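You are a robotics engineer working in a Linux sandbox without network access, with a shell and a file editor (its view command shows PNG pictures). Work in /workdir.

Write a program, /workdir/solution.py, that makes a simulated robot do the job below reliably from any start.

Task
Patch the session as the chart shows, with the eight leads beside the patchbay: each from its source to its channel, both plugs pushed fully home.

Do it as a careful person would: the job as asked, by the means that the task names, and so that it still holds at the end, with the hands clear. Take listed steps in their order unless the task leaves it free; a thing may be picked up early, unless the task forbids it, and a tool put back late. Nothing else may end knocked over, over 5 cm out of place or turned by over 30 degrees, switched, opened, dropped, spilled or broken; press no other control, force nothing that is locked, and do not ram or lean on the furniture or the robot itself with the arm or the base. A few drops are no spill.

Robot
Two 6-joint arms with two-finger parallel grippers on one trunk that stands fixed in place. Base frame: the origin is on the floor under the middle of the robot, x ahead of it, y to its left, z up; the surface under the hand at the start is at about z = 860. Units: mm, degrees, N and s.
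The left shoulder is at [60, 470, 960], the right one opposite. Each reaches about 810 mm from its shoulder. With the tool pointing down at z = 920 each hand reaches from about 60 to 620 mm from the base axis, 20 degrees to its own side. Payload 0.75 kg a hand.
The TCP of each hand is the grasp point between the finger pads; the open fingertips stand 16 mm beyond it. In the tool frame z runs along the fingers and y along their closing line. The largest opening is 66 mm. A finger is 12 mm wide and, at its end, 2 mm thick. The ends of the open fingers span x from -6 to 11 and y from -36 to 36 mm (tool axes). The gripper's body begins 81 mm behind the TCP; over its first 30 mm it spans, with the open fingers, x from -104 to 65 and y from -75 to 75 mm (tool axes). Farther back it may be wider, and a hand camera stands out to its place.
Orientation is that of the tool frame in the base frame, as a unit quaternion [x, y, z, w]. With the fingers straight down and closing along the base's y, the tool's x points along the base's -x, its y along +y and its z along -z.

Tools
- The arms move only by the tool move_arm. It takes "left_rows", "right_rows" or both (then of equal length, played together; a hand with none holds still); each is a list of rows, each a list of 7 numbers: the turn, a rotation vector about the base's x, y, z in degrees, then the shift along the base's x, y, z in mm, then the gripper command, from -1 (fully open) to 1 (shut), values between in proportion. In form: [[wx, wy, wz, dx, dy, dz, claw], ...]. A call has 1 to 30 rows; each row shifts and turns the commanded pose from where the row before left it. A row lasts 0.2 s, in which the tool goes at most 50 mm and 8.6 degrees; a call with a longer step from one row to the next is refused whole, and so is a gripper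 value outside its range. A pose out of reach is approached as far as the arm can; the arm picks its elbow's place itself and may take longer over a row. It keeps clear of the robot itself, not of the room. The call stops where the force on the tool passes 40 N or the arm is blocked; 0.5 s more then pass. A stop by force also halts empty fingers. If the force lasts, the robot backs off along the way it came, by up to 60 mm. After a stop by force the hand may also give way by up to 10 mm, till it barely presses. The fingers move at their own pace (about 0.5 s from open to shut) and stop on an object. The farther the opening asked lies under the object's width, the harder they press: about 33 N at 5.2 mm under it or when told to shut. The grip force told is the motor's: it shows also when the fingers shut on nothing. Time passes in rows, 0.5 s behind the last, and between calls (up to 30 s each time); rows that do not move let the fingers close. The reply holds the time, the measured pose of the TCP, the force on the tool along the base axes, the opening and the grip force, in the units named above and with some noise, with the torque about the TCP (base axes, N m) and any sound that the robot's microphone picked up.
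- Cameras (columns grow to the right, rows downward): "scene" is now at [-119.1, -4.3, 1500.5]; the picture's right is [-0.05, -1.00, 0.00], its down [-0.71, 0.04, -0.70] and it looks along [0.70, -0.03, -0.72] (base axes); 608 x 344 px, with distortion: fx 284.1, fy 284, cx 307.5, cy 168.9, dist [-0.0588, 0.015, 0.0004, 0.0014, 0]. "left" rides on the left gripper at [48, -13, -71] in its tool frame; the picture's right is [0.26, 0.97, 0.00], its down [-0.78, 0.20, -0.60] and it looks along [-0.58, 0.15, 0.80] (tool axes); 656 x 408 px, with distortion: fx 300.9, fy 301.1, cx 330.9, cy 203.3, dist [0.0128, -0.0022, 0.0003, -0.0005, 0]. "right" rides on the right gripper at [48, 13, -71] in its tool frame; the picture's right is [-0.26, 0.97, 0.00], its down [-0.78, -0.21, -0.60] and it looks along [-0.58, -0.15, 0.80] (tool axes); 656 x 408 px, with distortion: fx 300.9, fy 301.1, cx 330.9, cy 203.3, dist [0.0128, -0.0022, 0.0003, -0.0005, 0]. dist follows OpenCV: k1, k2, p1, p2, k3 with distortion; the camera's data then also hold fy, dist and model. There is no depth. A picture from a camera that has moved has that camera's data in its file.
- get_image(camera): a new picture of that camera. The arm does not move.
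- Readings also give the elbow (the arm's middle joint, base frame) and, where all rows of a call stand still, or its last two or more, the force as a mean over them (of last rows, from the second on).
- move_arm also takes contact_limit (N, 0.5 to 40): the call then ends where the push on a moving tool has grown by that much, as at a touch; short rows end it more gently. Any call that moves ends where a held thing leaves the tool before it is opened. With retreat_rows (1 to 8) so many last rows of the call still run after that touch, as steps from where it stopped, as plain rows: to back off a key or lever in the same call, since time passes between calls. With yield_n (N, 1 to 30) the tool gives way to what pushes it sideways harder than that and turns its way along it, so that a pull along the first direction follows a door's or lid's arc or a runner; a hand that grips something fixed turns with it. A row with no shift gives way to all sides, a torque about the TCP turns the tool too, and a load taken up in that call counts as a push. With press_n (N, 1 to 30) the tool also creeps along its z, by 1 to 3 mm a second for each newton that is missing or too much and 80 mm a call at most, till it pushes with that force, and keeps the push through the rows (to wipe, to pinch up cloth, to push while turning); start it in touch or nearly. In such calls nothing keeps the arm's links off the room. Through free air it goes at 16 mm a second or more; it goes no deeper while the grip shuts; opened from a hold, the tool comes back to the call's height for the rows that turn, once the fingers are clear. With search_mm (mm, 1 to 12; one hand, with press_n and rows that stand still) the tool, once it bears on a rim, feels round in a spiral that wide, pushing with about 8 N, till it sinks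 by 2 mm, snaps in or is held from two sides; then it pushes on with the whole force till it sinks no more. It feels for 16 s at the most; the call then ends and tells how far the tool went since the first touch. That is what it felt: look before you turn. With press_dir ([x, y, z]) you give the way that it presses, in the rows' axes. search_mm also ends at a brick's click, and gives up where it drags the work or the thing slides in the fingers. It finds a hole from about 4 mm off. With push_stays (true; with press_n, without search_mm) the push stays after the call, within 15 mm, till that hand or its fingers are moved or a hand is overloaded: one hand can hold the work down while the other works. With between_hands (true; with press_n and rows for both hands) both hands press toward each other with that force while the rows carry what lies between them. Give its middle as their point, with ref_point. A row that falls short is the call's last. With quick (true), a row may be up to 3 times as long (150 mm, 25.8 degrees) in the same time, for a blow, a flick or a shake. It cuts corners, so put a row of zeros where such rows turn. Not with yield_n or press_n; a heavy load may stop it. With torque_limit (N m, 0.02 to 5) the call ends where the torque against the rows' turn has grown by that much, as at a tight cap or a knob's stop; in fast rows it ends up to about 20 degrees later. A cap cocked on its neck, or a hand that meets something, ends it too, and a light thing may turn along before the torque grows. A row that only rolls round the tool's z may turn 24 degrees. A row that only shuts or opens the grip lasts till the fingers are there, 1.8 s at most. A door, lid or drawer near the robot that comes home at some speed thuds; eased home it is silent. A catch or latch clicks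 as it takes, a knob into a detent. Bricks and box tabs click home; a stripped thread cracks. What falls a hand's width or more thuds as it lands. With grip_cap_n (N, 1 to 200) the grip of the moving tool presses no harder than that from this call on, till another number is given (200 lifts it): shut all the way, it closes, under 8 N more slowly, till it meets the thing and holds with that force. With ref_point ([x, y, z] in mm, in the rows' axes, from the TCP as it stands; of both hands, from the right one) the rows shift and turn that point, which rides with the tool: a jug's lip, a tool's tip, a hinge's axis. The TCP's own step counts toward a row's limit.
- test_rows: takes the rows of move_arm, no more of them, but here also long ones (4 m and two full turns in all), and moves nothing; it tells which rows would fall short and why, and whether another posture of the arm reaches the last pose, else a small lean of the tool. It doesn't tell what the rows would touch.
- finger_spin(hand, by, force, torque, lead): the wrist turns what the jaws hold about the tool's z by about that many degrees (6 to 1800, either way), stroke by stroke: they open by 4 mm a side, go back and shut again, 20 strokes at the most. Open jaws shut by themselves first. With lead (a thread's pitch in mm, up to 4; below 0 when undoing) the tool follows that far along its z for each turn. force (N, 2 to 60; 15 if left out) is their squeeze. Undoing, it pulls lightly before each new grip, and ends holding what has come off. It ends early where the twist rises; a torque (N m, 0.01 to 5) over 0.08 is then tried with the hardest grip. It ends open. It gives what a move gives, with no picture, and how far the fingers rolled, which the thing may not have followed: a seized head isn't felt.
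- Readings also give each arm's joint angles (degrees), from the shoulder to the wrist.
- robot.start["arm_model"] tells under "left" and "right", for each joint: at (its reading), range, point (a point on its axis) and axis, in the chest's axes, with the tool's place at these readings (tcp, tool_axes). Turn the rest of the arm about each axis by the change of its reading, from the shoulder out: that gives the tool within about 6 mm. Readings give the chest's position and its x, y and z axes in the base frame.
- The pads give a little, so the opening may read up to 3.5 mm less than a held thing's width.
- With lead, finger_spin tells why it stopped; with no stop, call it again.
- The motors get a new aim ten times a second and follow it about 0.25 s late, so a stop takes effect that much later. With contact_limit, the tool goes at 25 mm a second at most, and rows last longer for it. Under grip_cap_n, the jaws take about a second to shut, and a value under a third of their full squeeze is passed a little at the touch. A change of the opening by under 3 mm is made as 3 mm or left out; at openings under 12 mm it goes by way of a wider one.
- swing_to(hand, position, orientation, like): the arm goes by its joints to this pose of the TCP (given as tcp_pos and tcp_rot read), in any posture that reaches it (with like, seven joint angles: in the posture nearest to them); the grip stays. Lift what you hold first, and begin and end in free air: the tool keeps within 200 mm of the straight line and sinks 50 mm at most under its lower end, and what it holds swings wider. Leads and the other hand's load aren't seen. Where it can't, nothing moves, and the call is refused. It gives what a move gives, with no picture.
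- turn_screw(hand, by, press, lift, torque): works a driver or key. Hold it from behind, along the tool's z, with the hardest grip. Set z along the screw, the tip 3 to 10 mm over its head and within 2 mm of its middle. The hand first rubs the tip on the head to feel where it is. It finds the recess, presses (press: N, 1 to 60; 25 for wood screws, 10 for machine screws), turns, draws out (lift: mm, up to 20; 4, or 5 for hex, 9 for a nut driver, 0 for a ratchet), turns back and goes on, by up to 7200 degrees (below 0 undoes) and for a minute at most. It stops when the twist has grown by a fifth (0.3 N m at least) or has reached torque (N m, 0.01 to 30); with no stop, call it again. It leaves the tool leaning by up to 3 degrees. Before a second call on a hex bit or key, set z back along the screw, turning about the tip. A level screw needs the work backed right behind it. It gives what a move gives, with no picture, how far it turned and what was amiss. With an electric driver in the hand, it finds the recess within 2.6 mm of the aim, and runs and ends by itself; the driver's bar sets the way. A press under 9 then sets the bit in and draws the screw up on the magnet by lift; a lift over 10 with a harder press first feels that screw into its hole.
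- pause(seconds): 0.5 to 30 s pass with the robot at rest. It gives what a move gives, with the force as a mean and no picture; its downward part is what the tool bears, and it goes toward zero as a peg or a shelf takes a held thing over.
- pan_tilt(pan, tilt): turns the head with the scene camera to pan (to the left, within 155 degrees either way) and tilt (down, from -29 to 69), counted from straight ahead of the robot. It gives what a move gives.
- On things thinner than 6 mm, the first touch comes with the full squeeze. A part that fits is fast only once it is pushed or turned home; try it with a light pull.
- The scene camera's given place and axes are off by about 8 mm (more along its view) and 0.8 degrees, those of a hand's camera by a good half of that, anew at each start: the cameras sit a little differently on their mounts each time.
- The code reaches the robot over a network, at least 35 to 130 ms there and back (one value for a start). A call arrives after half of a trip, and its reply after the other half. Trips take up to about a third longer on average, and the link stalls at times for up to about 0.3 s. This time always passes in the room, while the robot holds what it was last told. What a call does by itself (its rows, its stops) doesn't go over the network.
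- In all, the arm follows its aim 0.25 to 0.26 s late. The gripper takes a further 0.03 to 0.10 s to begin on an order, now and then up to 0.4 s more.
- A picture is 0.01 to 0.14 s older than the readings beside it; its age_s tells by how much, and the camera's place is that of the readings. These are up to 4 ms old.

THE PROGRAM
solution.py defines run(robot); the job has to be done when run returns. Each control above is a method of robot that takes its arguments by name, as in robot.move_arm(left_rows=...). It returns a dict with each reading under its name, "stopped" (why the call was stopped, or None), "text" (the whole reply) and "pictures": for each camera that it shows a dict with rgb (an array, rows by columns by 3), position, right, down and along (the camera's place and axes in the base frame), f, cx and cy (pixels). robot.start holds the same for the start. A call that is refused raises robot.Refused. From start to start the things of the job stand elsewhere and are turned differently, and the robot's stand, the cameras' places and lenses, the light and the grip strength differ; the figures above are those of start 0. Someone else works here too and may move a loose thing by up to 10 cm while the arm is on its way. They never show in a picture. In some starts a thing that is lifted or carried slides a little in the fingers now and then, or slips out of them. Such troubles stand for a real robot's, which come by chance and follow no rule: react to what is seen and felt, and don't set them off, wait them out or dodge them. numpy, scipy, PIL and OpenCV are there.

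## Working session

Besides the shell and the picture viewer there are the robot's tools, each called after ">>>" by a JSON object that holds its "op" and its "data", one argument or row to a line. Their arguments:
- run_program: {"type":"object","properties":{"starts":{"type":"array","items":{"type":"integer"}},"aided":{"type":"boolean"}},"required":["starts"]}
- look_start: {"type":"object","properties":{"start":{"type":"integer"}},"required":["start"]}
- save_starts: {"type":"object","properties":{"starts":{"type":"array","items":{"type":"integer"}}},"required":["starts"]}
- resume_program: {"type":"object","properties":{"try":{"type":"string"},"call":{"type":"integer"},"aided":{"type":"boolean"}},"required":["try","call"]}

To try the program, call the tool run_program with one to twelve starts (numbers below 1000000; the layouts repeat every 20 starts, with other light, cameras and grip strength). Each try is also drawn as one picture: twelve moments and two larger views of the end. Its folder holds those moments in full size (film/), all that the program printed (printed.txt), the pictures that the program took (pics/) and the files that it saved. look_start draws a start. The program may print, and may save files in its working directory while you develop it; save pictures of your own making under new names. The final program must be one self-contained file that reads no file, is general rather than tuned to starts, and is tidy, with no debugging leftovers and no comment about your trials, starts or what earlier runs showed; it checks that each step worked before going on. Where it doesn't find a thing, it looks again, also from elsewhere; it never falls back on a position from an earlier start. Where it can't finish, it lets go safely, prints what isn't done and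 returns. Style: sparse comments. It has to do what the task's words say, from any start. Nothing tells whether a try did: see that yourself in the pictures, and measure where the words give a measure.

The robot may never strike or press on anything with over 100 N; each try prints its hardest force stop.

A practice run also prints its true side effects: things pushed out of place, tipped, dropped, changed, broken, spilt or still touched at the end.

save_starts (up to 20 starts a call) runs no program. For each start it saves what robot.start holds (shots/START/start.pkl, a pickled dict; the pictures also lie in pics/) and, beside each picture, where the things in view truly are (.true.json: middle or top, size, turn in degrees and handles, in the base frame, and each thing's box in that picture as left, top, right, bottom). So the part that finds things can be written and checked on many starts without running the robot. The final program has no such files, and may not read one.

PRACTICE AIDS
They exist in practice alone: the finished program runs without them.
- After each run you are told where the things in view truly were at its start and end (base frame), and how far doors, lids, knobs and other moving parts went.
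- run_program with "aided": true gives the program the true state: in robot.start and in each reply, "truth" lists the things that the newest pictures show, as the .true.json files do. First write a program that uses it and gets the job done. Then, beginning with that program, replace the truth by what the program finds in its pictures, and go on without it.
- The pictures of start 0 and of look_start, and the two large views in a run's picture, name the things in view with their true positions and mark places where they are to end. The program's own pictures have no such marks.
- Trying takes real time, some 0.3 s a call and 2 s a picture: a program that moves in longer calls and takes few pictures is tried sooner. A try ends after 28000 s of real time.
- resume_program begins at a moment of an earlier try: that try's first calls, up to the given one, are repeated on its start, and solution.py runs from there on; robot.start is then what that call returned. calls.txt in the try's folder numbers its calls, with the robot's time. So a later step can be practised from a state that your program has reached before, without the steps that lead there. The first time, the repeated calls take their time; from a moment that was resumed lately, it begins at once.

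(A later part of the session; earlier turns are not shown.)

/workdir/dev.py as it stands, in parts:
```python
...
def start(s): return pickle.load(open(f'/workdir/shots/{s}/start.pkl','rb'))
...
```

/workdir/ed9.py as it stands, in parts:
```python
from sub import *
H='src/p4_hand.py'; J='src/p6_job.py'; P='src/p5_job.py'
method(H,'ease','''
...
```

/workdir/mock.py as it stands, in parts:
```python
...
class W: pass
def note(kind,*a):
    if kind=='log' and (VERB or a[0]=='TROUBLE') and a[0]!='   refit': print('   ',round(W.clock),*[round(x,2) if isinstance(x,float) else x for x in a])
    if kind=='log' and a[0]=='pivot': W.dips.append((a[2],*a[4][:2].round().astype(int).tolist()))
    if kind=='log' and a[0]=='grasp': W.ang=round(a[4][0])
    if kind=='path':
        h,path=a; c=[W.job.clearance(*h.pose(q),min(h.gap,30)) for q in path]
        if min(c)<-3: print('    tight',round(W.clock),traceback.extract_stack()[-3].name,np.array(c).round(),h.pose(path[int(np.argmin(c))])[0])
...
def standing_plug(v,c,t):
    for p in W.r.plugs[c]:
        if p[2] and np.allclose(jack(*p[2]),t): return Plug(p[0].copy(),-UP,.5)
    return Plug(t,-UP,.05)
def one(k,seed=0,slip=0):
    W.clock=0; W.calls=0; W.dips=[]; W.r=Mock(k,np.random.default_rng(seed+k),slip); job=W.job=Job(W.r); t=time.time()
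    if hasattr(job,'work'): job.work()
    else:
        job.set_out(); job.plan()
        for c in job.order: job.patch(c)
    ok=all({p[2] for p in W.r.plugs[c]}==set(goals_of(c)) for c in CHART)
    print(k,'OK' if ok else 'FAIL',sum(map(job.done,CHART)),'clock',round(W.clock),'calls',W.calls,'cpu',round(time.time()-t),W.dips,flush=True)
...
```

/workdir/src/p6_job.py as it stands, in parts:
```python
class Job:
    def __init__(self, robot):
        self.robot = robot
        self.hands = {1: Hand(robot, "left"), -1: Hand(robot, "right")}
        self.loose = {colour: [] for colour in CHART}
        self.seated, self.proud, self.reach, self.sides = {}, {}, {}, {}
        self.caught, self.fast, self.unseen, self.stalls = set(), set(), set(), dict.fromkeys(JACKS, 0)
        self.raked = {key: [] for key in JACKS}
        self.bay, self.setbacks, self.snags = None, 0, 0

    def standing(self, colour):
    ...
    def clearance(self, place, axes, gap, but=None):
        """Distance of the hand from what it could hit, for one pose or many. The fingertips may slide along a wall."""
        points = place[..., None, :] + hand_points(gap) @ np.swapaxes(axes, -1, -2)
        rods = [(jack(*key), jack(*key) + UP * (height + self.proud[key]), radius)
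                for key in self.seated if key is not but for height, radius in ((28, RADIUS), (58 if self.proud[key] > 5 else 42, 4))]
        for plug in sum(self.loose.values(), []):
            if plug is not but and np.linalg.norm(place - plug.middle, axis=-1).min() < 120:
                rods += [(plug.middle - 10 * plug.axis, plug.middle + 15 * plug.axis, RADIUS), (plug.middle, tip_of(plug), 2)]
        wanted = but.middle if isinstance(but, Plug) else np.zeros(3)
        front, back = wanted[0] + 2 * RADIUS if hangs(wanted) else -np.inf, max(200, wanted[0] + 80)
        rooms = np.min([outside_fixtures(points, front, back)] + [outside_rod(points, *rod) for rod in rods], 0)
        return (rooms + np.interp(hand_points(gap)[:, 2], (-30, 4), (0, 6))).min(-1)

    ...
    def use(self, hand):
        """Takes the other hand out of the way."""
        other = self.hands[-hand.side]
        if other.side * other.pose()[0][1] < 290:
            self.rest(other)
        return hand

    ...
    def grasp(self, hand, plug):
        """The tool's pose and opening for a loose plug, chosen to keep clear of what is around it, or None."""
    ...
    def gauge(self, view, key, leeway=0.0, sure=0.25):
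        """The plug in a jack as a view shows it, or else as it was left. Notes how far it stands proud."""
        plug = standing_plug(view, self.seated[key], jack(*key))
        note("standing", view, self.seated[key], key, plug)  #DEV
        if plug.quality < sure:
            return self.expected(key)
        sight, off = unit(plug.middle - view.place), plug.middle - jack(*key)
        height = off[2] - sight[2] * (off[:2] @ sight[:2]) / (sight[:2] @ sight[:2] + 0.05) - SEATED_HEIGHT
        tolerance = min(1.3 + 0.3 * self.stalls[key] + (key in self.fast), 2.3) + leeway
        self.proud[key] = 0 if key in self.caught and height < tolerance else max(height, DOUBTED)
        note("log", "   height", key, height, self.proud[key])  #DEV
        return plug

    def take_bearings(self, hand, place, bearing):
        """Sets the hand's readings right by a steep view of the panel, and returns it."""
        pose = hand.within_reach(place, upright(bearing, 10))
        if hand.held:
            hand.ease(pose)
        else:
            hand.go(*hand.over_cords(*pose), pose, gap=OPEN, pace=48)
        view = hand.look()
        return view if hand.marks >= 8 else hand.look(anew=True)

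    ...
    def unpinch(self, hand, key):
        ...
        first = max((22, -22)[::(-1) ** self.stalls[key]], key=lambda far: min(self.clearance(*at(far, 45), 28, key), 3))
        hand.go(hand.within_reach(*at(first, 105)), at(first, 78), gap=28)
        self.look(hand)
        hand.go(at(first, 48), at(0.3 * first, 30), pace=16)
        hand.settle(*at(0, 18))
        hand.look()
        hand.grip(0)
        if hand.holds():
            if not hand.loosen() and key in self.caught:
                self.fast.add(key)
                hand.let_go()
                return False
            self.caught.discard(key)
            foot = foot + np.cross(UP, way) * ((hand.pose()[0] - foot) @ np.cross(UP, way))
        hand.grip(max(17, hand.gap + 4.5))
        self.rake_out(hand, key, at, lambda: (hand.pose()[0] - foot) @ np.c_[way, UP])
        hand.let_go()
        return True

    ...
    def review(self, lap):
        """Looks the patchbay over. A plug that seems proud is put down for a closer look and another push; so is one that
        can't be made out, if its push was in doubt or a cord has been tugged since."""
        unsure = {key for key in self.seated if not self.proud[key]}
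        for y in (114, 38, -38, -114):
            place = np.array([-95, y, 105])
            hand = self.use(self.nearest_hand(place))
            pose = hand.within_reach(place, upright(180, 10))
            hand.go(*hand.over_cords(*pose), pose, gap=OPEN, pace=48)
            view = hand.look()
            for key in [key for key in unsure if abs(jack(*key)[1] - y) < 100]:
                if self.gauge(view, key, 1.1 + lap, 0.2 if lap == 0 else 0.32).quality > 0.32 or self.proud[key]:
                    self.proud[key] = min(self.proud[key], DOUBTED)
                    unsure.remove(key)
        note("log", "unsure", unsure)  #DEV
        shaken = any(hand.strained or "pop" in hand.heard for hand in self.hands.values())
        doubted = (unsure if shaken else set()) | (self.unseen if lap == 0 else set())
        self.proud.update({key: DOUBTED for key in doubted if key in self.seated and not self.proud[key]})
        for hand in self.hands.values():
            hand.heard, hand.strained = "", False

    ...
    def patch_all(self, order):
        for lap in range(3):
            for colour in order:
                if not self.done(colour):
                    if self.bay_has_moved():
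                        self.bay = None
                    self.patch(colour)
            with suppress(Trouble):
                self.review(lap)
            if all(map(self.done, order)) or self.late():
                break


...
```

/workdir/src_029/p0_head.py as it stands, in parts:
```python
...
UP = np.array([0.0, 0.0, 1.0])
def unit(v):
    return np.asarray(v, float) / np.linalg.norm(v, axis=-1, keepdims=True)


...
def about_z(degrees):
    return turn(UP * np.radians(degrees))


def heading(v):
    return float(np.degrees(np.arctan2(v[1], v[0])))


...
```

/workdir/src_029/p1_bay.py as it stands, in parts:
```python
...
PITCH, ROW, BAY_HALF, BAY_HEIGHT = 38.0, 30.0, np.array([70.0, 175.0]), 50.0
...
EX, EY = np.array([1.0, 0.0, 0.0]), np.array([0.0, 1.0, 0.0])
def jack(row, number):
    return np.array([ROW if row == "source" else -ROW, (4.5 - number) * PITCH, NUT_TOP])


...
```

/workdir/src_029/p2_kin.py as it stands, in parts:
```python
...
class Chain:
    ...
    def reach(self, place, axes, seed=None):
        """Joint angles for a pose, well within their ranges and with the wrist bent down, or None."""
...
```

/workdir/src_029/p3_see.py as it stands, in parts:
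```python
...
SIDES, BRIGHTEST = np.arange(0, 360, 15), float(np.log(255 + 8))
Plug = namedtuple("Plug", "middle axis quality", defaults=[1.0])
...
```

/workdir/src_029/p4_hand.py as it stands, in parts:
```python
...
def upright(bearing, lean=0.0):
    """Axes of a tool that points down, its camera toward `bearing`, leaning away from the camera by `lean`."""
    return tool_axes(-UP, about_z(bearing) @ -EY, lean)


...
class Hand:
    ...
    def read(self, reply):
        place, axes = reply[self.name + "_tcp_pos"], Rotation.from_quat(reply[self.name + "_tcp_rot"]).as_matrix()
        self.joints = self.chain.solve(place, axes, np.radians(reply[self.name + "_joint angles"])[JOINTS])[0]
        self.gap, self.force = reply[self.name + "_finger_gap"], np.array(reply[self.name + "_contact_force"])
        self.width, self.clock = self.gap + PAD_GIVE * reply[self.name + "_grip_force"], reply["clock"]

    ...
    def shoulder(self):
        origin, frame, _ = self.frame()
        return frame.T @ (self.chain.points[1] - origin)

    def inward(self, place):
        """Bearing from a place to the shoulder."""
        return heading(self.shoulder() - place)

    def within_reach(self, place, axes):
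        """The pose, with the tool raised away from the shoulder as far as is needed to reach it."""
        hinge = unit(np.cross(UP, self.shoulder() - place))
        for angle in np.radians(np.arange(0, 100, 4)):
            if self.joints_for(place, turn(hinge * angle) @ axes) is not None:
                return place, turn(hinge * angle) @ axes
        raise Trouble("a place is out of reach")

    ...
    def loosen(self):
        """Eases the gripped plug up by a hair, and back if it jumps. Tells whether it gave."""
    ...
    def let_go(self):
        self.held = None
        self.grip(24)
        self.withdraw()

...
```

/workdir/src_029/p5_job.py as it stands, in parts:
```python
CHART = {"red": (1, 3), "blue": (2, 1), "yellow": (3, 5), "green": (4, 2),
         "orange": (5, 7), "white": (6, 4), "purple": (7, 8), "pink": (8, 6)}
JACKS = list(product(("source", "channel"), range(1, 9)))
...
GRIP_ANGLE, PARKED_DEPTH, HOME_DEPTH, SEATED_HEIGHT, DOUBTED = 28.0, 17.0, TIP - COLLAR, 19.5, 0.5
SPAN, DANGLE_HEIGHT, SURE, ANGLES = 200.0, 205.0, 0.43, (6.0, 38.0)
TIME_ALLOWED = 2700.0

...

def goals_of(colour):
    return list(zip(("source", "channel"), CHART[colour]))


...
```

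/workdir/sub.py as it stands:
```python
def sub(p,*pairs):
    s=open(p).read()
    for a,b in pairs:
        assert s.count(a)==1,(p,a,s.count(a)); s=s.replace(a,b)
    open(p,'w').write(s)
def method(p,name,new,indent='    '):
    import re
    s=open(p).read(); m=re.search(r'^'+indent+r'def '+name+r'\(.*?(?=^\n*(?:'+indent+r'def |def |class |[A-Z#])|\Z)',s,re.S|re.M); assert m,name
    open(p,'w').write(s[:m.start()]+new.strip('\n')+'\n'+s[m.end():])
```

```bash
cd /workdir; cat > ed10.py <<'E'
from sub import *
H='src/p4_hand.py'; J='src/p6_job.py'; P='src/p5_job.py'
method(P,'outside_fixtures','''
def outside_fixtures(points, shifted, front, back):
    """Distance from the patchbay's sides, the chart, the desk's front and the things at its back; floors may be touched.

    The chart stays behind where the patchbay first stood; `shifted` is the turn and the shift of the patchbay since then."""
    x, y, z = np.moveaxis(points, -1, 0)
    ahead, left, _ = np.moveaxis(points @ shifted[0].T + shifted[1], -1, 0)
    bay = np.max([np.abs(x) - BAY_HALF[0], np.abs(y) - BAY_HALF[1], np.where(z > -1.5, z + 8, z)], 0)
    chart = np.max([0.3 * (z + BAY_HEIGHT) - 0.95 * (ahead - 85), left - 250, -200 - left, z - 250], 0)
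    return np.min([bay, chart, np.maximum(back - x, z - 45), np.maximum(front - x, z + BAY_HEIGHT + 10)], 0)
''',indent='')
sub(J,
('outside_fixtures(points, front, back)','outside_fixtures(points, self.shifted, front, back)'),
('''        self.bay, self.setbacks, self.snags = None, 0, 0
''','''        self.bay, self.first_bay, self.shifted = None, None, (np.eye(3), np.zeros(3))
        self.setbacks, self.snags = 0, 0
'''),
('''        self.loose = {colour: [] for colour in CHART}
        for hand in self.hands.values():
            hand.expect_bay''','''        origin, yaw, _ = self.first_bay = self.first_bay or bay
        self.shifted = about_z(bay[1] - yaw), about_z(-yaw) @ (bay[0] - origin)
        self.loose = {colour: [] for colour in CHART}
        for hand in self.hands.values():
            hand.expect_bay'''),
('''            if not hand.loosen() and key in self.caught:
                self.fast.add(key)
                hand.let_go()
                return False
            self.caught.discard(key)
''','''            if hand.loosen():
                self.caught.discard(key)
            elif key in self.caught:
                self.fast.add(key)
'''),
('''        sight, off = unit(plug.middle - view.place), plug.middle - jack(*key)
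        height = off[2] - sight[2] * (off[:2] @ sight[:2]) / (sight[:2] @ sight[:2] + 0.05) - SEATED_HEIGHT
''','''        height = proudness(plug, view, key)
'''),
('''    def take_bearings(self, hand, place, bearing):
        """Sets the hand's readings right by a steep view of the panel, and returns it."""
        pose = hand.within_reach(place, upright(bearing, 10))
''','''    def scrutinize(self, key):
        """Gauges a plug that has stalled before from three sides, since a cord under it can raise it again."""
        socket, heights = jack(*key), []
        hand = self.use(min((self.hands[side] for side in self.reach[key]), key=lambda hand: np.linalg.norm(hand.shoulder() - socket)))
        for bearing in hand.inward(socket) + np.array([-45, 0, 45]):
            view = self.take_bearings(hand, socket - upright(bearing, 18) @ [-10, 0, 120], bearing, 18)
            plug = standing_plug(view, self.seated[key], socket)
            heights += [proudness(plug, view, key)] * int(plug.quality / 0.14)
        note("log", "scrutiny", key, np.array(heights))  #DEV
        if len(heights) > 1:
            self.unseen.discard(key)
            if np.median(heights) > 2:
                self.proud[key] = min(np.median(heights), 6.5)

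    def take_bearings(self, hand, place, bearing, lean=10):
        """Sets the hand's readings right by a steep view of the panel, and returns it."""
        pose = hand.within_reach(place, upright(bearing, lean))
'''),
('''        note("log", "unsure", unsure)  #DEV
''','''        note("log", "unsure", unsure)  #DEV
        for key in [key for key in self.seated if self.stalls[key] and self.proud[key] <= DOUBTED]:
            with suppress(Trouble):
                self.scrutinize(key)
'''),
('for lap in range(3):','for lap in range(4):'),
)
sub(P,('''def goals_of(colour):''','''def proudness(plug, view, key):
    """How far a standing plug is from home, judged where the line of sight to it passes the jack's axis."""
    sight, off = unit(plug.middle - view.place), plug.middle - jack(*key)
    return off[2] - sight[2] * (off[:2] @ sight[:2]) / (sight[:2] @ sight[:2] + 0.05) - SEATED_HEIGHT


def goals_of(colour):'''))
E
python3 ed10.py; sed -n '/^def outside_rod/,/^def winding/p' src/p5_job.py; sed -n '60,200p' mock.py; X="look\|refit\|tight\|risen" W=120 ./lg.sh 029_start103 955 1020 | grep -v " mv .*gap 6[56]"
```

```text
def outside_rod(points, first, last, radius):
    share = np.clip((points - first) @ (last - first) / np.sum((last - first) ** 2), 0, 1)
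    return np.linalg.norm(points - first - share[..., None] * (last - first), axis=-1) - radius


def outside_fixtures(points, shifted, front, back):
    """Distance from the patchbay's sides, the chart, the desk's front and the things at its back; floors may be touched.

    The chart stays behind where the patchbay first stood; `shifted` is the turn and the shift of the patchbay since then."""
    x, y, z = np.moveaxis(points, -1, 0)
    ahead, left, _ = np.moveaxis(points @ shifted[0].T + shifted[1], -1, 0)
    bay = np.max([np.abs(x) - BAY_HALF[0], np.abs(y) - BAY_HALF[1], np.where(z > -1.5, z + 8, z)], 0)
    chart = np.max([0.3 * (z + BAY_HEIGHT) - 0.95 * (ahead - 85), left - 250, -200 - left, z - 250], 0)
    return np.min([bay, chart, np.maximum(back - x, z - 45), np.maximum(front - x, z + BAY_HEIGHT + 10)], 0)


def proudness(plug, view, key):
    """How far a standing plug is from home, judged where the line of sight to it passes the jack's axis."""
    sight, off = unit(plug.middle - view.place), plug.middle - jack(*key)
    return off[2] - sight[2] * (off[:2] @ sight[:2]) / (sight[:2] @ sight[:2] + 0.05) - SEATED_HEIGHT


def goals_of(colour):
    return list(zip(("source", "channel"), CHART[colour]))


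def winding(way):
_path=Hand.path
def path(h,*a): h.robot.path=_path(h,*a); return h.robot.path
Hand.path=path
class FV:
    def __init__(s,h): s.h=h; s.place=h.pose()[0]+h.pose()[1]@h.mount.place
    def within(s,*a): return s
    def at(s,*a): return s
def look(h,anew=False): h.marks=30; W.clock+=.5; return FV(h)
Hand.look=Hand.snap=look
def find_bay(*a,**k): return W.r.o,W.r.yaw,.8
def mount_shift(*a): return np.zeros(3)
def white_of(v): return 0
def loose_plugs(v,c,around,within): return [Plug(p[0].copy(),p[1].copy(),.55) for p in W.r.plugs[c] if not p[2] and np.linalg.norm((p[0]-around)[:2])<min(within,130)]
def cord_beside(*a): return 0.0,EX,0.0
def held_plug(v,c,*a): H=W.r.hold[v.h.name]; return Plug(H[2],H[3],.5) if H else Plug(PAD,UP,.1)
def standing_plug(v,c,t):
    for p in W.r.plugs[c]:
        if p[2] and np.allclose(jack(*p[2]),t): return Plug(p[0].copy(),-UP,.5)
    return Plug(t,-UP,.05)
def one(k,seed=0,slip=0):
    W.clock=0; W.calls=0; W.dips=[]; W.r=Mock(k,np.random.default_rng(seed+k),slip); job=W.job=Job(W.r); t=time.time()
    if hasattr(job,'work'): job.work()
    else:
        job.set_out(); job.plan()
        for c in job.order: job.patch(c)
    ok=all({p[2] for p in W.r.plugs[c]}==set(goals_of(c)) for c in CHART)
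    print(k,'OK' if ok else 'FAIL',sum(map(job.done,CHART)),'clock',round(W.clock),'calls',W.calls,'cpu',round(time.time()-t),W.dips,flush=True)
if __name__=='__main__':
    VERB='v' in sys.argv; slip=.03 if 's' in sys.argv else 0
    for k in [int(a) for a in sys.argv[1:] if a.isdigit()]: one(k,0,slip)
[955 1019] mv l 2 [ 377.5 88.7 1038.8] F [-6.2 9.3 -5. ] gap 11.9 32.7 
[956 1020] mv l 1 [ 380.9 56.1 1039.5] F [-7. 10.2 -4.3] gap 11.9 32.4 
[957 1021] mv l 1 [ 376.3 29.2 1040.6] F [-7.7 11.3 -4.5] gap 11.9 32.7 
[958 1022] mv l 1 [ 373.7 -0.7 1042.2] F [-7.5 12.7 -5.4] gap 11.9 32.7 
[959 1022] mv l 1 [ 375.7 -25.7 1041.6] F [-6.4 16.2 -5.9] gap 11.9 33.1 
[960 1023] mv l 1 [ 382.3 -47.1 1037.5] F [-6.1 22.6 -8.8] gap 11.9 33.1 
[960 1023] tug [ 3.8 2.9 -0.8]
[961 1024] mv l 1 [ 387.7 -72.2 1036.1] F [-6.6 30.7 -9. ] gap 11.6 33.2 
[961 1024] tug [6.3 4.7 1.6]
[962 1030] mv l 28 [418.9 243.1 982.6] F [ 0.9 -2.7 3.5] gap 11.9 33.0 
[963 1030] bay [413.3 30. 910. ] -2.0 0.56 0.55
[963 1030] LOFTY
[963 1030] wound -179.6 99.99 153.15 swing 20.0
[964 1032] mv l 2 [ 417.9 244.5 1024.2] F [-0.8 -1.3 -4.9] gap 11.9 32.6 
[965 1033] mv l 2 [ 417.8 232.7 1035.7] F [ 1.1 0.2 -6.2] gap 11.9 32.8 
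[966 1034] mv l 2 [ 413.2 216.6 1050.5] F [ 7.3 -6. 1.4] gap 11.9 32.5 
[967 1035] mv l 2 [ 408.4 207.5 1056.3] F [ 5.6 -3.7 -1.7] gap 11.9 32.4 
[968 1036] mv l 2 [ 404.5 194.1 1066.5] F [ 3.1 -3. -1.7] gap 11.9 32.8 
[969 1037] mv l 2 [ 401.3 181.6 1075.4] F [ 1.6 -1.7 -4.9] gap 11.9 32.7 
[970 1038] mv l 2 [ 399.3 170.6 1089.7] F [ 2.4 -0.8 -4.5] gap 11.9 33.2 
[971 1039] mv l 2 [ 394.3 158.6 1098.9] F [ 1.4 -1.8 -4. ] gap 11.9 32.3 
[972 1040] mv l 2 [ 390.7 144.4 1108.5] F [ 0.7 -1.7 -5.4] gap 11.9 33.2 
[973 1041] mv l 2 [ 390.5 133.1 1119.6] F [ 0.5 -0.4 -5.5] gap 11.9 33.3 
[974 1042] mv l 2 [ 379.2 83.2 1119.6] F [-8. 11.5 -7. ] gap 11.9 32.5 
[975 1042] mv l 1 [ 381.4 55.4 1107.3] F [-8. 11.5 -6.6] gap 11.9 32.7 
[976 1043] mv l 1 [ 373.7 27.2 1093.6] F [-7.9 12.4 -6.5] gap 11.9 33.0 
[977 1044] mv l 1 [ 375.8 0.5 1079.7] F [-7.1 13.8 -7.1] gap 11.9 32.6 
[978 1045] mv l 1 [ 372.5 -25.1 1066.8] F [-7.7 14.5 -7.1] gap 11.9 33.6 
[979 1045] mv l 1 [ 376.4 -52.4 1050.9] F [-7.8 19.2 -7.5] gap 11.9 33.3 
[980 1046] mv l 1 [ 389.6 -71.4 1038.9] F [-7.9 29.5 -9.6] gap 11.6 32.7 
[980 1046] tug [5. 3.6 1.2]
[981 1052] mv l 28 [408.2 238.3 995.7] F [ 1.2 -1.4 3.6] gap 11.9 33.1 
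[981 1052] TROUBLE a cord is caught
[982 1053] mv l 1 {cap: 200} [407.9 238.3 995. ] F [ 0.8 -1.4 3. ] gap 11.9 33.2 
[983 1054] mv l 3 [410.8 245. 989.4] F [-3.3 1.8 1.5] gap 11.9 32.8 
[984 1056] mv l 3 [415. 251.2 982.3] F [-6.5 2.8 -0.6] gap 11.9 32.9 
[985 1057] mv l 3 [419.7 257.6 977.8] F [-9.9 5.9 -3. ] gap 11.9 33.3 
[986 1058] mv l 3 [425.5 264.3 973.7] F [-6.3 3.6 -0.5] gap 11.9 32.8 
[987 1059] mv l 3 [427.4 271.7 964.2] F [-10.5 5.7 -2.6] gap 11.9 33.3 
[988 1060] mv l 3 [432.8 276.5 961.9] F [-2.4 0.1 2.6] gap 11.9 33.0 
[989 1061] mv l 2 [432.6 281.1 955.3] F [-3.3 1.2 1.3] gap 11.9 33.4 
[990 1062] mv l 2 [430. 282.5 908.3] F [ 1.7 -0.7 3.4] gap 11.9 32.7 
[991 1063] mv l 1 {cap: 200} [429.7 282.8 907.2] F [ 0. -0.4 2.7] gap 23.8 0.1 
[992 1065] mv l 6 [ 445.5 263.8 1059.7] F [-12.2 7.3 -5.3] gap 23.8 0.0 
[993 1065] bay [410.7 25. 910. ] -2.0 0.53 0.5
[993 1065] == point purple {c1: bl0, s2: bl0, s1: re0, c3: re0, s6: wh0, c4: wh0, c2: gr0, s4: gr0, s5: or0, c7: or0, s8
[995 1067] plugs purple [([-17., 187., -43.]), -173, 0, 0.46)]
[995 1067] grasp 22.91 4.72 22 [81. 21.9]
[997 1072] plugs purple [([-21., 181., -43.]), -173, 0, 0.63)]
[997 1072] TROUBLE a plug cant be gripped where it lies
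[999 1075] bay [410.8 24.9 910. ] -2.0 0.53 0.5
[999 1075] == point purple {c1: bl0, s2: bl0, s1: re0, c3: re0, s6: wh0, c4: wh0, c2: gr0, s4: gr0, s5: or0, c7: or0, s8
[1001 1078] plugs purple [([-18., 187., -43.]), -171, 0, 0.63)]
[1001 1078] grasp 19.03 4.81 22 [81. 21.9]
[1003 1084] plugs purple [([-22., 181., -43.]), -172, 0, 0.65)]
[1003 1084] grasp 38.66 4.16 22 [81. 40.8]
[1004 1087] mv l 7 [396.2 252.1 891.2] F [1.8 0.7 3.4] gap 21.8 0.0 
[1005 1088] mv l 2 [393.3 240.8 879.8] F [1.3 1.7 6.9] gap 21.8 0.0 
[1006 1089] mv l 1 [393.4 240.5 879.3] F [0.9 1.4 6.5] gap 11.3 33.3 
[1006 1089] picked at [ 5.3 -0.2 18.2]
[1007 1090] mv l 2 [395.9 255. 920.8] F [-0.6 -0.5 -5.7] gap 11.3 33.1 
[1008 1091] mv l 1 [396.5 263. 942.8] F [-1. -1. -6.7] gap 11.3 32.9 
[1009 1091] held [ 6. 0.2 19.3] angle 80.56 side -0.27 q 0.49 tip [-70.3 196.7 20.7] []
[1009 1091] == point purple {c1: bl0, s2: bl0, s1: re0, c3: re0, s6: wh0, c4: wh0, c2: gr0, s4: gr0, s5: or0, c7: or0, s
[1009 1091] route [((S, 3), (S, 7)), ((C, 8), (C, 8))]
[1009 1091] pivot 2.73 1 0 [ 0.2 168.4 -23.5] 20.0
[1010 1093] mv l 4 [401.2 268.9 954.1] F [-10. 3.5 -2.4] gap 11.3 32.5 
[1011 1094] mv l 4 [404.5 270.7 964.8] F [-10.4 5.2 -2.8] gap 11.3 33.0 
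[1012 1096] mv l 4 [408.5 275.4 976.1] F [-9.5 6.2 -2.2] gap 11.3 32.8 
[1013 1097] mv l 4 [411.1 278.3 985.6] F [-9.1 6.1 -3.9] gap 11.3 32.5 
[1014 1098] mv l 3 [412.2 279.9 970.1] F [ 1.7 -0.9 3.9] gap 11.3 33.1 
[1015 1099] mv l 2 [411.7 277.2 931.7] F [ 1.7 -0.1 4.3] gap 11.3 33.3 
[1016 1102] mv l 9 {cap: 10} [413.8 246.5 950.1] F [-3.7 2.6 -0.8] gap 0.6 0.0 stopped in row 9 : the held thing left th
[1016 1102] TROUBLE the arm was stopped
[1017 1103] mv l 1 {cap: 200} [414.3 246.4 950.1] F [-0.2 -0.1 -0.1] gap 25.5 0.0 
[1018 1104] mv l 2 [413.3 247.6 995. ] F [ 0.7 0.2 -5.3] gap 25.5 0.0 
[1019 1104] bay [410.9 25. 910. ] -2.0 0.53 0.5
[1019 1104] == point purple {c1: bl0, s2: bl0, s1: re0, c3: re0, s6: wh0, c4: wh0, c2: gr0, s4: gr0, s5: or0, c7: or0, s
```

```bash
cd /workdir; python3 - <<'E'
from sub import *
sub('src/p6_job.py',('''                self.proud[key] = min(np.median(heights), 6.5)
''','''                self.proud[key] = min(np.median(heights), 6.5)
                self.stalls[key] += 1
'''))
sub('src/p5_job.py',('TIME_ALLOWED = 2700.0','TIME_ALLOWED = 1700.0'))
E
cat > t74.py <<'E'
import sys,pickle,glob
exec(''.join(open(f).read() for f in sorted(glob.glob('/workdir/src/p*.py'))))
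np.set_printoptions(precision=1, suppress=True, linewidth=220)
def note(kind,*a):
    if kind=='log': print(*a)
class R: pass
def load(run,ck):
    r=R(); r.start=pickle.load(open(f'runs/{run}/start.pkl','rb')); job=Job(r)
    def full(x):
        if isinstance(x,tuple) and x and isinstance(x[0],str) and x[0]=='Plug': return Plug(*x[1:])
        if isinstance(x,dict): return {k:full(v) for k,v in x.items()}
        if isinstance(x,list): return [full(v) for v in x]
        return x
    state=full(pickle.load(open(f'runs/{run}/{ck}.pkl','rb'))[1])
    for k,h in job.hands.items(): h.__dict__.update({a:b for a,b in state['hands'][k].items() if a not in('robot','chain','mount')})
    job.__dict__.update({a:b for a,b in state.items() if a not in('robot','hands')}); return job
job=load('029_start109','ck_1235'); job.setbacks=1
plug=Plug(np.array([106,-143,-43.]),about_z(-125)@EX,.56); job.loose['pink']=[plug]
print('old',job.grasp(job.hands[-1],plug))
job.shifted=about_z(-8),about_z(4)@(np.array([392.9,-138.9,910])-[429.5,-106.2,910])
print('new',job.grasp(job.hands[-1],plug))
job=load('029_start103','ck_1334')
for key in JACKS:
    s=jack(*key); hand=min((job.hands[x] for x in job.reach[key]),key=lambda h:np.linalg.norm(h.shoulder()-s)); out=[]
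    for b in hand.inward(s)+np.array([-45,0,45]):
        p,A=hand.within_reach(s-upright(b,18)@[-10,0,120],upright(b,18)); out.append((round(p[2]),round(job.clearance(p,A,66)),round(np.degrees(np.arccos(-A[2,2])))))
    print(key,hand.name,out)
E
python3 t74.py; cat > t75.py <<'E'
import sys; sys.argv=['x']; exec(open('mock.py').read().split("if __name__")[0])
VERB=False; one(3); job=W.job; VERB=True
job.stalls[('source',4)]=1; job.stalls[('channel',8)]=2
p=[p for p in W.r.plugs['green'] if p[2]==('source',4)][0]; p[0]=p[0]+UP*3
cord_under=lambda *a: np.ones(len(SIDES))*0.5
job.patch_all(list(CHART)); print(job.proud[('source',4)],job.stalls[('source',4)],all(map(job.done,CHART)))
E
timeout 200 python3 t75.py | cut -c1-150 | grep -v "height\|risen" | tail -32
```

```text
old None
new None
('source', 1) left [(111, 63, 18), (111, 53, 18), (111, 55, 18)]
('source', 2) left [(111, 57, 18), (111, 53, 18), (111, 53, 18)]
('source', 3) left [(111, 55, 18), (111, 53, 18), (111, 53, 18)]
('source', 4) left [(111, 49, 18), (111, 54, 18), (111, 53, 18)]
('source', 5) left [(111, 45, 18), (111, 55, 18), (111, 53, 18)]
('source', 6) right [(111, 54, 18), (111, 54, 18), (111, 34, 18)]
('source', 7) right [(111, 54, 18), (111, 55, 18), (111, 37, 18)]
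('source', 8) right [(111, 53, 18), (111, 55, 18), (111, 41, 18)]
('channel', 1) left [(111, 78, 18), (111, 78, 18), (111, 68, 18)]
('channel', 2) left [(111, 61, 18), (111, 58, 18), (111, 69, 18)]
('channel', 3) left [(111, 59, 18), (111, 55, 18), (111, 69, 18)]
('channel', 4) left [(111, 58, 18), (111, 55, 18), (111, 68, 18)]
('channel', 5) left [(111, 57, 18), (111, 54, 18), (111, 67, 18)]
('channel', 6) right [(111, 65, 18), (111, 54, 18), (111, 54, 18)]
('channel', 7) right [(111, 65, 18), (111, 58, 18), (111, 55, 18)]
('channel', 8) right [(111, 74, 18), (111, 78, 18), (111, 69, 18)]
3 OK 8 clock 1213 calls 726 cpu 25 [(1, 25, -168), (2, 0, -168), (1, 0, -169), (1, 25, 168), (1, -30, 168), (1, 25, 168), (1, -63, -19), (1, 25, 168),
    1227 unsure set()
    1235 scrutiny ('channel', 8) [-0.2 -0.2 -0.2 -0.2 -0.2 -0.2 -0.2 -0.2 -0.2]
    1247 scrutiny ('source', 4) [2.8 2.8 2.8 2.8 2.8 2.8 2.8 2.8 2.8]
    1247 bay [378.8  47.5 910. ] -2.0 0.8 0.8
    1254    under 0 0.5 [5 5 5 5 5 5 5 5 5 5 5 5 5 5 5 5 5 5 5 5 5 5 5 5]
    1254 raking 0.91 0 15.0 bearing 15.0 tilt 0.0
    1280    tips at [-9. -0.]
    1281    raked to [ 4.5 -0. ]
    1296    stroked to [ 4.5 -0. ]
    1311    stroked to [ 4.5 -0. ]
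    1326    stroked to [ 4.5 -0. ]
    1340    stroked to [ 4.5 -0. ]
    1353 closed at [-0.  0.  4.] gap 12
    1355    pushed [-0.  0. -3.] 16 -1 True 0 [0. 0.]
    1372 unsure set()
    1380 scrutiny ('channel', 8) [-0.2 -0.2 -0.2 -0.2 -0.2 -0.2 -0.2 -0.2 -0.2]
    1392 scrutiny ('source', 4) [-0.2 -0.2 -0.2 -0.2 -0.2 -0.2 -0.2 -0.2 -0.2]
0 2 True
```

```bash
cd /workdir; cat > t76.py <<'E'
exec(open('t74.py').read().split("job=load(")[0])
job=load('029_start109','ck_1235'); hand=job.hands[-1]
plug=Plug(np.array([106,-143,-43.]),about_z(-125)@EX,.56); job.loose['pink']=[plug]
for name,sh in (('old',(np.eye(3),np.zeros(3))),('new',(about_z(-8),about_z(4)@(np.array([392.9,-138.9,910])-[429.5,-106.2,910]))),('far',(np.eye(3),-EX*300))):
    job.shifted=sh
    for sb in (0,1,2,3,5,7,9):
        job.setbacks=sb; g=job.grasp(hand,plug)
        if g: print(name,sb,g[0],heading(g[1][:,0])); break
    else: print(name,'none')
E
python3 t76.py; grep -n "chart" -i shots/9/*.true.json shots/9/pics/*scene*.true.json 2>/dev/null | head -3 | cut -c1-600
```

```text
old none
grasp 24.251704087029815 2.982717469251753 22 [108.   20.5]
new 5 [ 107.7 -142.5  -30. ] -115.7043631433645
grasp 8.640424422806815 8.24110484782765 30 [81.  9.]
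far 0 [ 110.  -137.3  -34.2] -125.00000000000001
```

```bash
cd /workdir && cat mk.py && python3 mk.py && python3 -m py_compile solution.py && wc solution.py && grep -n "note(\|#DEV\|TIME_ALLOWED\|open(\|imwrite\|truth" solution.py; python3 -m pyflakes solution.py 2>&1 | head
```

```text
import sys, glob
# mk.py [tail files]: with tails a development build, without the clean one
src=''.join(open(f).read() for f in sorted(glob.glob('/workdir/src/p*.py')))
if len(sys.argv)>1: src+=''.join('\n'+open(f).read() for f in ['/workdir/d_tail.py']+sys.argv[1:] if f!='dev')
else: src=''.join(l for l in src.splitlines(True) if '#DEV' not in l)
open('/workdir/solution.py','w').write(src); compile(src,'solution.py','exec')
  1913  12872 103040 solution.py
896:TIME_ALLOWED = 1700.0
1041:        return max(hand.clock for hand in self.hands.values()) > TIME_ALLOWED
python3.13: No module named pyflakes
```

```bash
cd /workdir && cat > chk.py <<'EOF'
import ast,builtins,sys
src=open('solution.py').read()
t=ast.parse(src)
names=[n.id for n in ast.walk(t) if isinstance(n,ast.Name) and isinstance(n.ctx,ast.Load)]
attrs=[n.attr for n in ast.walk(t) if isinstance(n,ast.Attribute) and isinstance(n.ctx,ast.Load)]
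for n in t.body:
    if isinstance(n,(ast.FunctionDef,ast.ClassDef)) and n.name not in names and n.name!='run': print('unused',n.name)
    if isinstance(n,ast.Assign):
        for x in ast.walk(n.targets[0]):
            if isinstance(x,ast.Name) and x.id not in names: print('unused const',x.id)
    if isinstance(n,ast.ClassDef):
        for m in n.body:
            if isinstance(m,ast.FunctionDef) and m.name not in attrs and not m.name.startswith('__'): print('unused method',n.name,m.name)
    if isinstance(n,(ast.Import,ast.ImportFrom)):
        for a in n.names:
            if (a.asname or a.name) not in names: print('unused import',a.name)
import symtable
top=symtable.symtable(src,'s','exec')
G={s.get_name() for s in top.get_symbols() if s.is_assigned() or s.is_imported() or s.is_namespace()}|set(dir(builtins))
def w(tb):
    for s in tb.get_symbols():
        if s.is_global() and s.get_name() not in G: print('undefined',tb.get_name(),s.get_name())
        if tb.get_type()=='function' and s.is_local() and s.is_assigned() and not s.is_referenced() and not s.is_parameter() and s.get_name()!='_' and not any(s.get_name() in [q.get_name() for q in c.get_symbols()] for c in tb.get_children()): print('unused local',tb.get_name(),s.get_name())
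    for c in tb.get_children(): w(c)
w(top)
EOF
python3 chk.py; grep -n "print(" solution.py; sed -n 1030,1045p solution.py
```

```text
unused local panel_marks k
unused local height_over_floor level
unused local sight is_standing
unused local sight confirmed
unused local detour first
unused local lean_on aim
1908:        print("Stopped:", trouble)
1913:    print("Not patched: " + ", ".join(left) if left else "All eight leads are patched.")
        self.raked = {key: [] for key in JACKS}
        self.bay, self.first_bay, self.shifted = None, None, (np.eye(3), np.zeros(3))
        self.setbacks, self.snags = 0, 0

    def standing(self, colour):
        return [key for key in self.seated if self.seated[key] == colour]

    def done(self, colour):
        return all(self.seated.get(key) == colour and not self.proud[key] for key in goals_of(colour))

    def late(self):
        return max(hand.clock for hand in self.hands.values()) > TIME_ALLOWED

    def anchor(self, colour, but=None):
        return next((jack(*key) for key in self.standing(colour) if key != but), None)
```

```bash
cd /workdir && grep -n "level\b" solution.py | head; grep -n "is_standing\|confirmed" solution.py | head -12; grep -n "first\b" solution.py | head; grep -n -A6 "def lean_on" solution.py; cp -r src src_030; cp solution.py solution_030.py
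```

```text
449:    level = np.sqrt(np.clip(1 - poses[:, 5] ** 2, 0, 1))
452:    return np.min([point[:, 2] - radius * level - floor_at(point) for point, radius in points], 0)
1209:        level, options = unit(np.cross(plug.axis + 1e-3 * EX, UP)), []
1210:        level = unit(np.cross(np.cross(plug.axis, level), plug.axis))
1212:            axes = tool_axes(plug.axis, turn(plug.axis * np.radians(roll)) @ level, angle)
1646:        floor, level = where()[1], hand.pose()[0][2]
1657:                    self.stroke(hand, at(far, floor), level)
1671:    def stroke(self, hand, pose, level):
1672:        """Grips a plug's collar just over the level at which the fingertips bear, and pushes it down to there."""
1673:        hand.creep(max(level + 2.2, hand.pose()[0][2] + 0.1))
1167:        def is_standing(plug, colour):
1172:        def confirmed(plug, colour):
1178:            fresh = [confirmed(plug, colour) for plug in loose_plugs(view, colour, around, within)]
1179:            fresh = [plug for plug in fresh if plug.quality > self.sure() and not is_standing(plug, colour)]
78:def grid(origin, first, second, half_first, half_second, step):
79:    a = np.arange(-round(half_first / step), round(half_first / step) + 1) * step
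81:    return np.asarray(origin, float) + a[:, None, None] * np.asarray(first) + b[None, :, None] * np.asarray(second)
352:    def sides(weight, count, first, last):
353:        return [((along, k * radius, 0), (last[0] - first[0], k * (last[1] - first[1]), 0), weight / count / 2)
354:                for along, radius in np.linspace(first, last, count) for k in (-1, 1)]
425:                first, second = poses[random.integers(0, len(poses), (2, len(poses)))]
427:                trials = poses + random.uniform(0, 1.2, step.shape) * (best - poses) + step * (first - second)
465:    """The plugs of a colour that a view shows within some distance of a point, best first."""
654:            first, last = path[-1], self.joints_for(place, axes)
1712:        def lean_on(push):
1713-            aim = home + aside + UP * max(hand.pose()[0][2] - home[2] - 10, -3)
1714-            try:
1715-                hand.go(*[(aim + rock * step, axes) for step in (EX, EY, -EX, -EY, 0)], pace=10, push=push, touching=True)
1716-            except Trouble:
1717-                return 43, 43
1718-            return hand.force[2], np.linalg.norm(hand.force)
```

>>> {"op": "run_program", "data": {
  "starts": [104,116,118,119]
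}}

```text
start 104: the program ran to its end; ended at 1420 s after 1261 calls; force stops 6, the hardest at 45 N; side effects: none; picture: runs/030_start104/film.png
truly, at the start (base frame, mm): red patch lead middle [444.0, 290.0, 904.0]; red patch plug middle [361.0, 303.0, 866.0], turned 89.0 degrees; red patch plug middle [360.0, 267.0, 866.0], turned 89.0 degrees; blue patch lead middle [394.0, -187.0, 863.0]; blue patch plug middle [290.0, -161.0, 866.0], turned 86.0 degrees; blue patch plug middle [287.0, -197.0, 866.0], turned 86.0 degrees; yellow patch lead middle [503.0, 395.0, 863.0]; yellow patch plug middle [418.0, 461.0, 866.0], turned 62.0 degrees; yellow patch plug middle [401.0, 430.0, 866.0], turned 62.0 degrees; green patch lead middle [406.0, -323.0, 863.0]; green patch plug middle [300.0, -305.0, 866.0], turned 91.0 degrees; green patch plug middle [300.0, -341.0, 866.0], turned 91.0 degrees; orange patch lead middle [354.0, 332.0, 863.0]; orange patch plug middle [247.0, 346.0, 866.0], turned 90.0 degrees; orange patch plug middle [247.0, 310.0, 866.0], turned 90.0 degrees; white patch lead middle [407.0, -252.0, 863.0]
truly, at the end (base frame, mm): red patch lead middle [286.0, 152.0, 942.0]; red patch plug middle [279.0, 106.0, 916.0], turned -122.0 degrees; red patch plug middle [340.0, 181.0, 916.0], turned 23.0 degrees; blue patch lead middle [274.0, 173.0, 945.0]; blue patch plug middle [340.0, 143.0, 916.0], turned 121.0 degrees; blue patch plug middle [280.0, 182.0, 916.0], turned 104.0 degrees; yellow patch lead middle [294.0, 48.0, 950.0]; yellow patch plug middle [339.0, 105.0, 916.0], turned 6.0 degrees; yellow patch plug middle [278.0, 30.0, 916.0], turned 107.0 degrees; green patch lead middle [307.0, 124.0, 961.0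]; green patch plug middle [339.0, 67.0, 916.0], turned -46.0 degrees; green patch plug middle [280.0, 144.0, 916.0], turned 48.0 degrees; orange patch lead middle [303.0, 14.0, 939.0]; orange patch plug middle [338.0, 29.0, 916.0], turned -31.0 degrees; orange patch plug middle [277.0, -46.0, 916.0], turned 139.0 degrees; white patch lead middle [304.0, 54.0, 954.0]
All eight leads are patched.

start 116: the program ran to its end; ended at 1660 s after 1416 calls; force stops 5, the hardest at 43 N; side effects: none; picture: runs/030_start116/film.png
truly, at the start (base frame, mm): red patch lead middle [450.0, 212.0, 885.0]; red patch plug middle [356.0, 252.0, 866.0], turned 80.0 degrees; red patch plug middle [350.0, 216.0, 866.0], turned 80.0 degrees; blue patch lead middle [551.0, -226.0, 865.0]; blue patch plug middle [466.0, -208.0, 866.0], turned 97.0 degrees; blue patch plug middle [470.0, -244.0, 866.0], turned 97.0 degrees; yellow patch lead middle [457.0, 394.0, 863.0]; yellow patch plug middle [351.0, 412.0, 866.0], turned 90.0 degrees; yellow patch plug middle [351.0, 376.0, 866.0], turned 90.0 degrees; green patch lead middle [450.0, -377.0, 863.0]; green patch plug middle [344.0, -356.0, 866.0], turned 88.0 degrees; green patch plug middle [343.0, -392.0, 866.0], turned 88.0 degrees; orange patch lead middle [488.0, 301.0, 863.0]; orange patch plug middle [386.0, 335.0, 866.0], turned 81.0 degrees; orange patch plug middle [380.0, 300.0, 866.0], turned 81.0 degrees; white patch lead middle [423.0, -269.0, 863.0]
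truly, at the end (base frame, mm): red patch lead middle [353.0, 94.0, 957.0]; red patch plug middle [307.0, 55.0, 916.0], turned -117.0 degrees; red patch plug middle [365.0, 132.0, 916.0], turned -18.0 degrees; blue patch lead middle [299.0, 91.0, 959.0]; blue patch plug middle [305.0, 131.0, 916.0], turned 52.0 degrees; blue patch plug middle [366.0, 94.0, 916.0], turned 129.0 degrees; yellow patch lead middle [325.0, -3.0, 946.0]; yellow patch plug middle [367.0, 56.0, 916.0], turned -3.0 degrees; yellow patch plug middle [309.0, -21.0, 916.0], turned 159.0 degrees; green patch lead middle [338.0, 20.0, 959.0]; green patch plug middle [306.0, 93.0, 916.0], turned -131.0 degrees; green patch plug middle [368.0, 18.0, 916.0], turned 50.0 degrees; orange patch lead middle [345.0, -33.0, 935.0]; orange patch plug middle [369.0, -20.0, 916.0], turned 34.0 degrees; orange patch plug middle [311.0, -98.0, 916.0], turned 144.0 degrees; white patch lead middle [328.0, -5.0, 955.0]
All eight leads are patched.

start 118: the program ran to its end; ended at 1740 s after 1402 calls; force stops 1, the hardest at 40 N; side effects: none; picture: runs/030_start118/film.png
truly, at the start (base frame, mm): red patch lead middle [434.0, 98.0, 901.0]; red patch plug middle [347.0, 119.0, 866.0], turned 88.0 degrees; red patch plug middle [346.0, 83.0, 866.0], turned 88.0 degrees; blue patch lead middle [498.0, -352.0, 863.0]; blue patch plug middle [391.0, -368.0, 866.0], turned 110.0 degrees; blue patch plug middle [402.0, -398.0, 866.0], turned 108.0 degrees; yellow patch lead middle [423.0, 250.0, 863.0]; yellow patch plug middle [316.0, 262.0, 866.0], turned 93.0 degrees; yellow patch plug middle [318.0, 227.0, 866.0], turned 93.0 degrees; green patch lead middle [407.0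, -524.0, 863.0]; green patch plug middle [301.0, -506.0, 866.0], turned 90.0 degrees; green patch plug middle [301.0, -542.0, 866.0], turned 90.0 degrees; orange patch lead middle [364.0, 147.0, 863.0]; orange patch plug middle [260.0, 164.0, 866.0], turned 85.0 degrees; orange patch plug middle [256.0, 128.0, 866.0], turned 85.0 degrees; white patch lead middle [375.0, -436.0, 863.0]
truly, at the end (base frame, mm): red patch lead middle [328.0, -139.0, 941.0]; red patch plug middle [300.0, -161.0, 916.0], turned -89.0 degrees; red patch plug middle [354.0, -80.0, 916.0], turned -4.0 degrees; blue patch lead middle [319.0, -84.0, 940.0]; blue patch plug middle [357.0, -118.0, 916.0], turned 9.0 degrees; blue patch plug middle [294.0, -85.0, 916.0], turned -114.0 degrees; yellow patch lead middle [343.0, -218.0, 954.0]; yellow patch plug middle [360.0, -156.0, 916.0], turned -21.0 degrees; yellow patch plug middle [306.0, -236.0, 916.0], turned 125.0 degrees; green patch lead middle [333.0, -197.0, 965.0]; green patch plug middle [297.0, -123.0, 916.0], turned -132.0 degrees; green patch plug middle [363.0, -194.0, 916.0], turned 53.0 degrees; orange patch lead middle [331.0, -285.0, 963.0]; orange patch plug middle [366.0, -232.0, 916.0], turned -59.0 degrees; orange patch plug middle [312.0, -312.0, 916.0], turned 125.0 degrees; white patch lead middle [332.0, -231.0, 946.0]
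Not patched: green, white, pink

start 119: the program ran to its end; ended at 1176 s after 1089 calls; force stops 0; side effects: none; picture: runs/030_start119/film.png
truly, at the start (base frame, mm): red patch lead middle [407.0, 138.0, 863.0]; red patch plug middle [300.0, 144.0, 866.0], turned 96.0 degrees; red patch plug middle [304.0, 109.0, 866.0], turned 96.0 degrees; blue patch lead middle [536.0, -343.0, 863.0]; blue patch plug middle [450.0, -323.0, 866.0], turned 76.0 degrees; blue patch plug middle [441.0, -358.0, 866.0], turned 76.0 degrees; yellow patch lead middle [477.0, 292.0, 863.0]; yellow patch plug middle [370.0, 310.0, 866.0], turned 90.0 degrees; yellow patch plug middle [370.0, 274.0, 866.0], turned 90.0 degrees; green patch lead middle [421.0, -477.0, 863.0]; green patch plug middle [315.0, -457.0, 866.0], turned 89.0 degrees; green patch plug middle [314.0, -493.0, 866.0], turned 89.0 degrees; orange patch lead middle [564.0, 218.0, 863.0]; orange patch plug middle [458.0, 239.0, 866.0], turned 88.0 degrees; orange patch plug middle [457.0, 203.0, 866.0], turned 88.0 degrees; white patch lead middle [428.0, -394.0, 863.0]
truly, at the end (base frame, mm): red patch lead middle [388.0, -43.0, 949.0]; red patch plug middle [331.0, -46.0, 916.0], turned -33.0 degrees; red patch plug middle [397.0, 25.0, 916.0], turned -16.0 degrees; blue patch lead middle [370.0, 20.0, 966.0]; blue patch plug middle [394.0, -13.0, 916.0], turned 3.0 degrees; blue patch plug middle [337.0, 30.0, 916.0], turned -92.0 degrees; yellow patch lead middle [389.0, -107.0, 974.0]; yellow patch plug middle [391.0, -50.0, 916.0], turned -21.0 degrees; yellow patch plug middle [325.0, -121.0, 916.0], turned 119.0 degrees; green patch lead middle [346.0, -78.0,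 968.0]; green patch plug middle [334.0, -8.0, 916.0], turned -134.0 degrees; green patch plug middle [388.0, -88.0, 916.0], turned 41.0 degrees; orange patch lead middle [358.0, -195.0, 944.0]; orange patch plug middle [385.0, -126.0, 916.0], turned -84.0 degrees; orange patch plug middle [319.0, -197.0, 916.0], turned 110.0 degrees; white patch lead middle [344.0, -100.0, 955.0]
All eight leads are patched.
```

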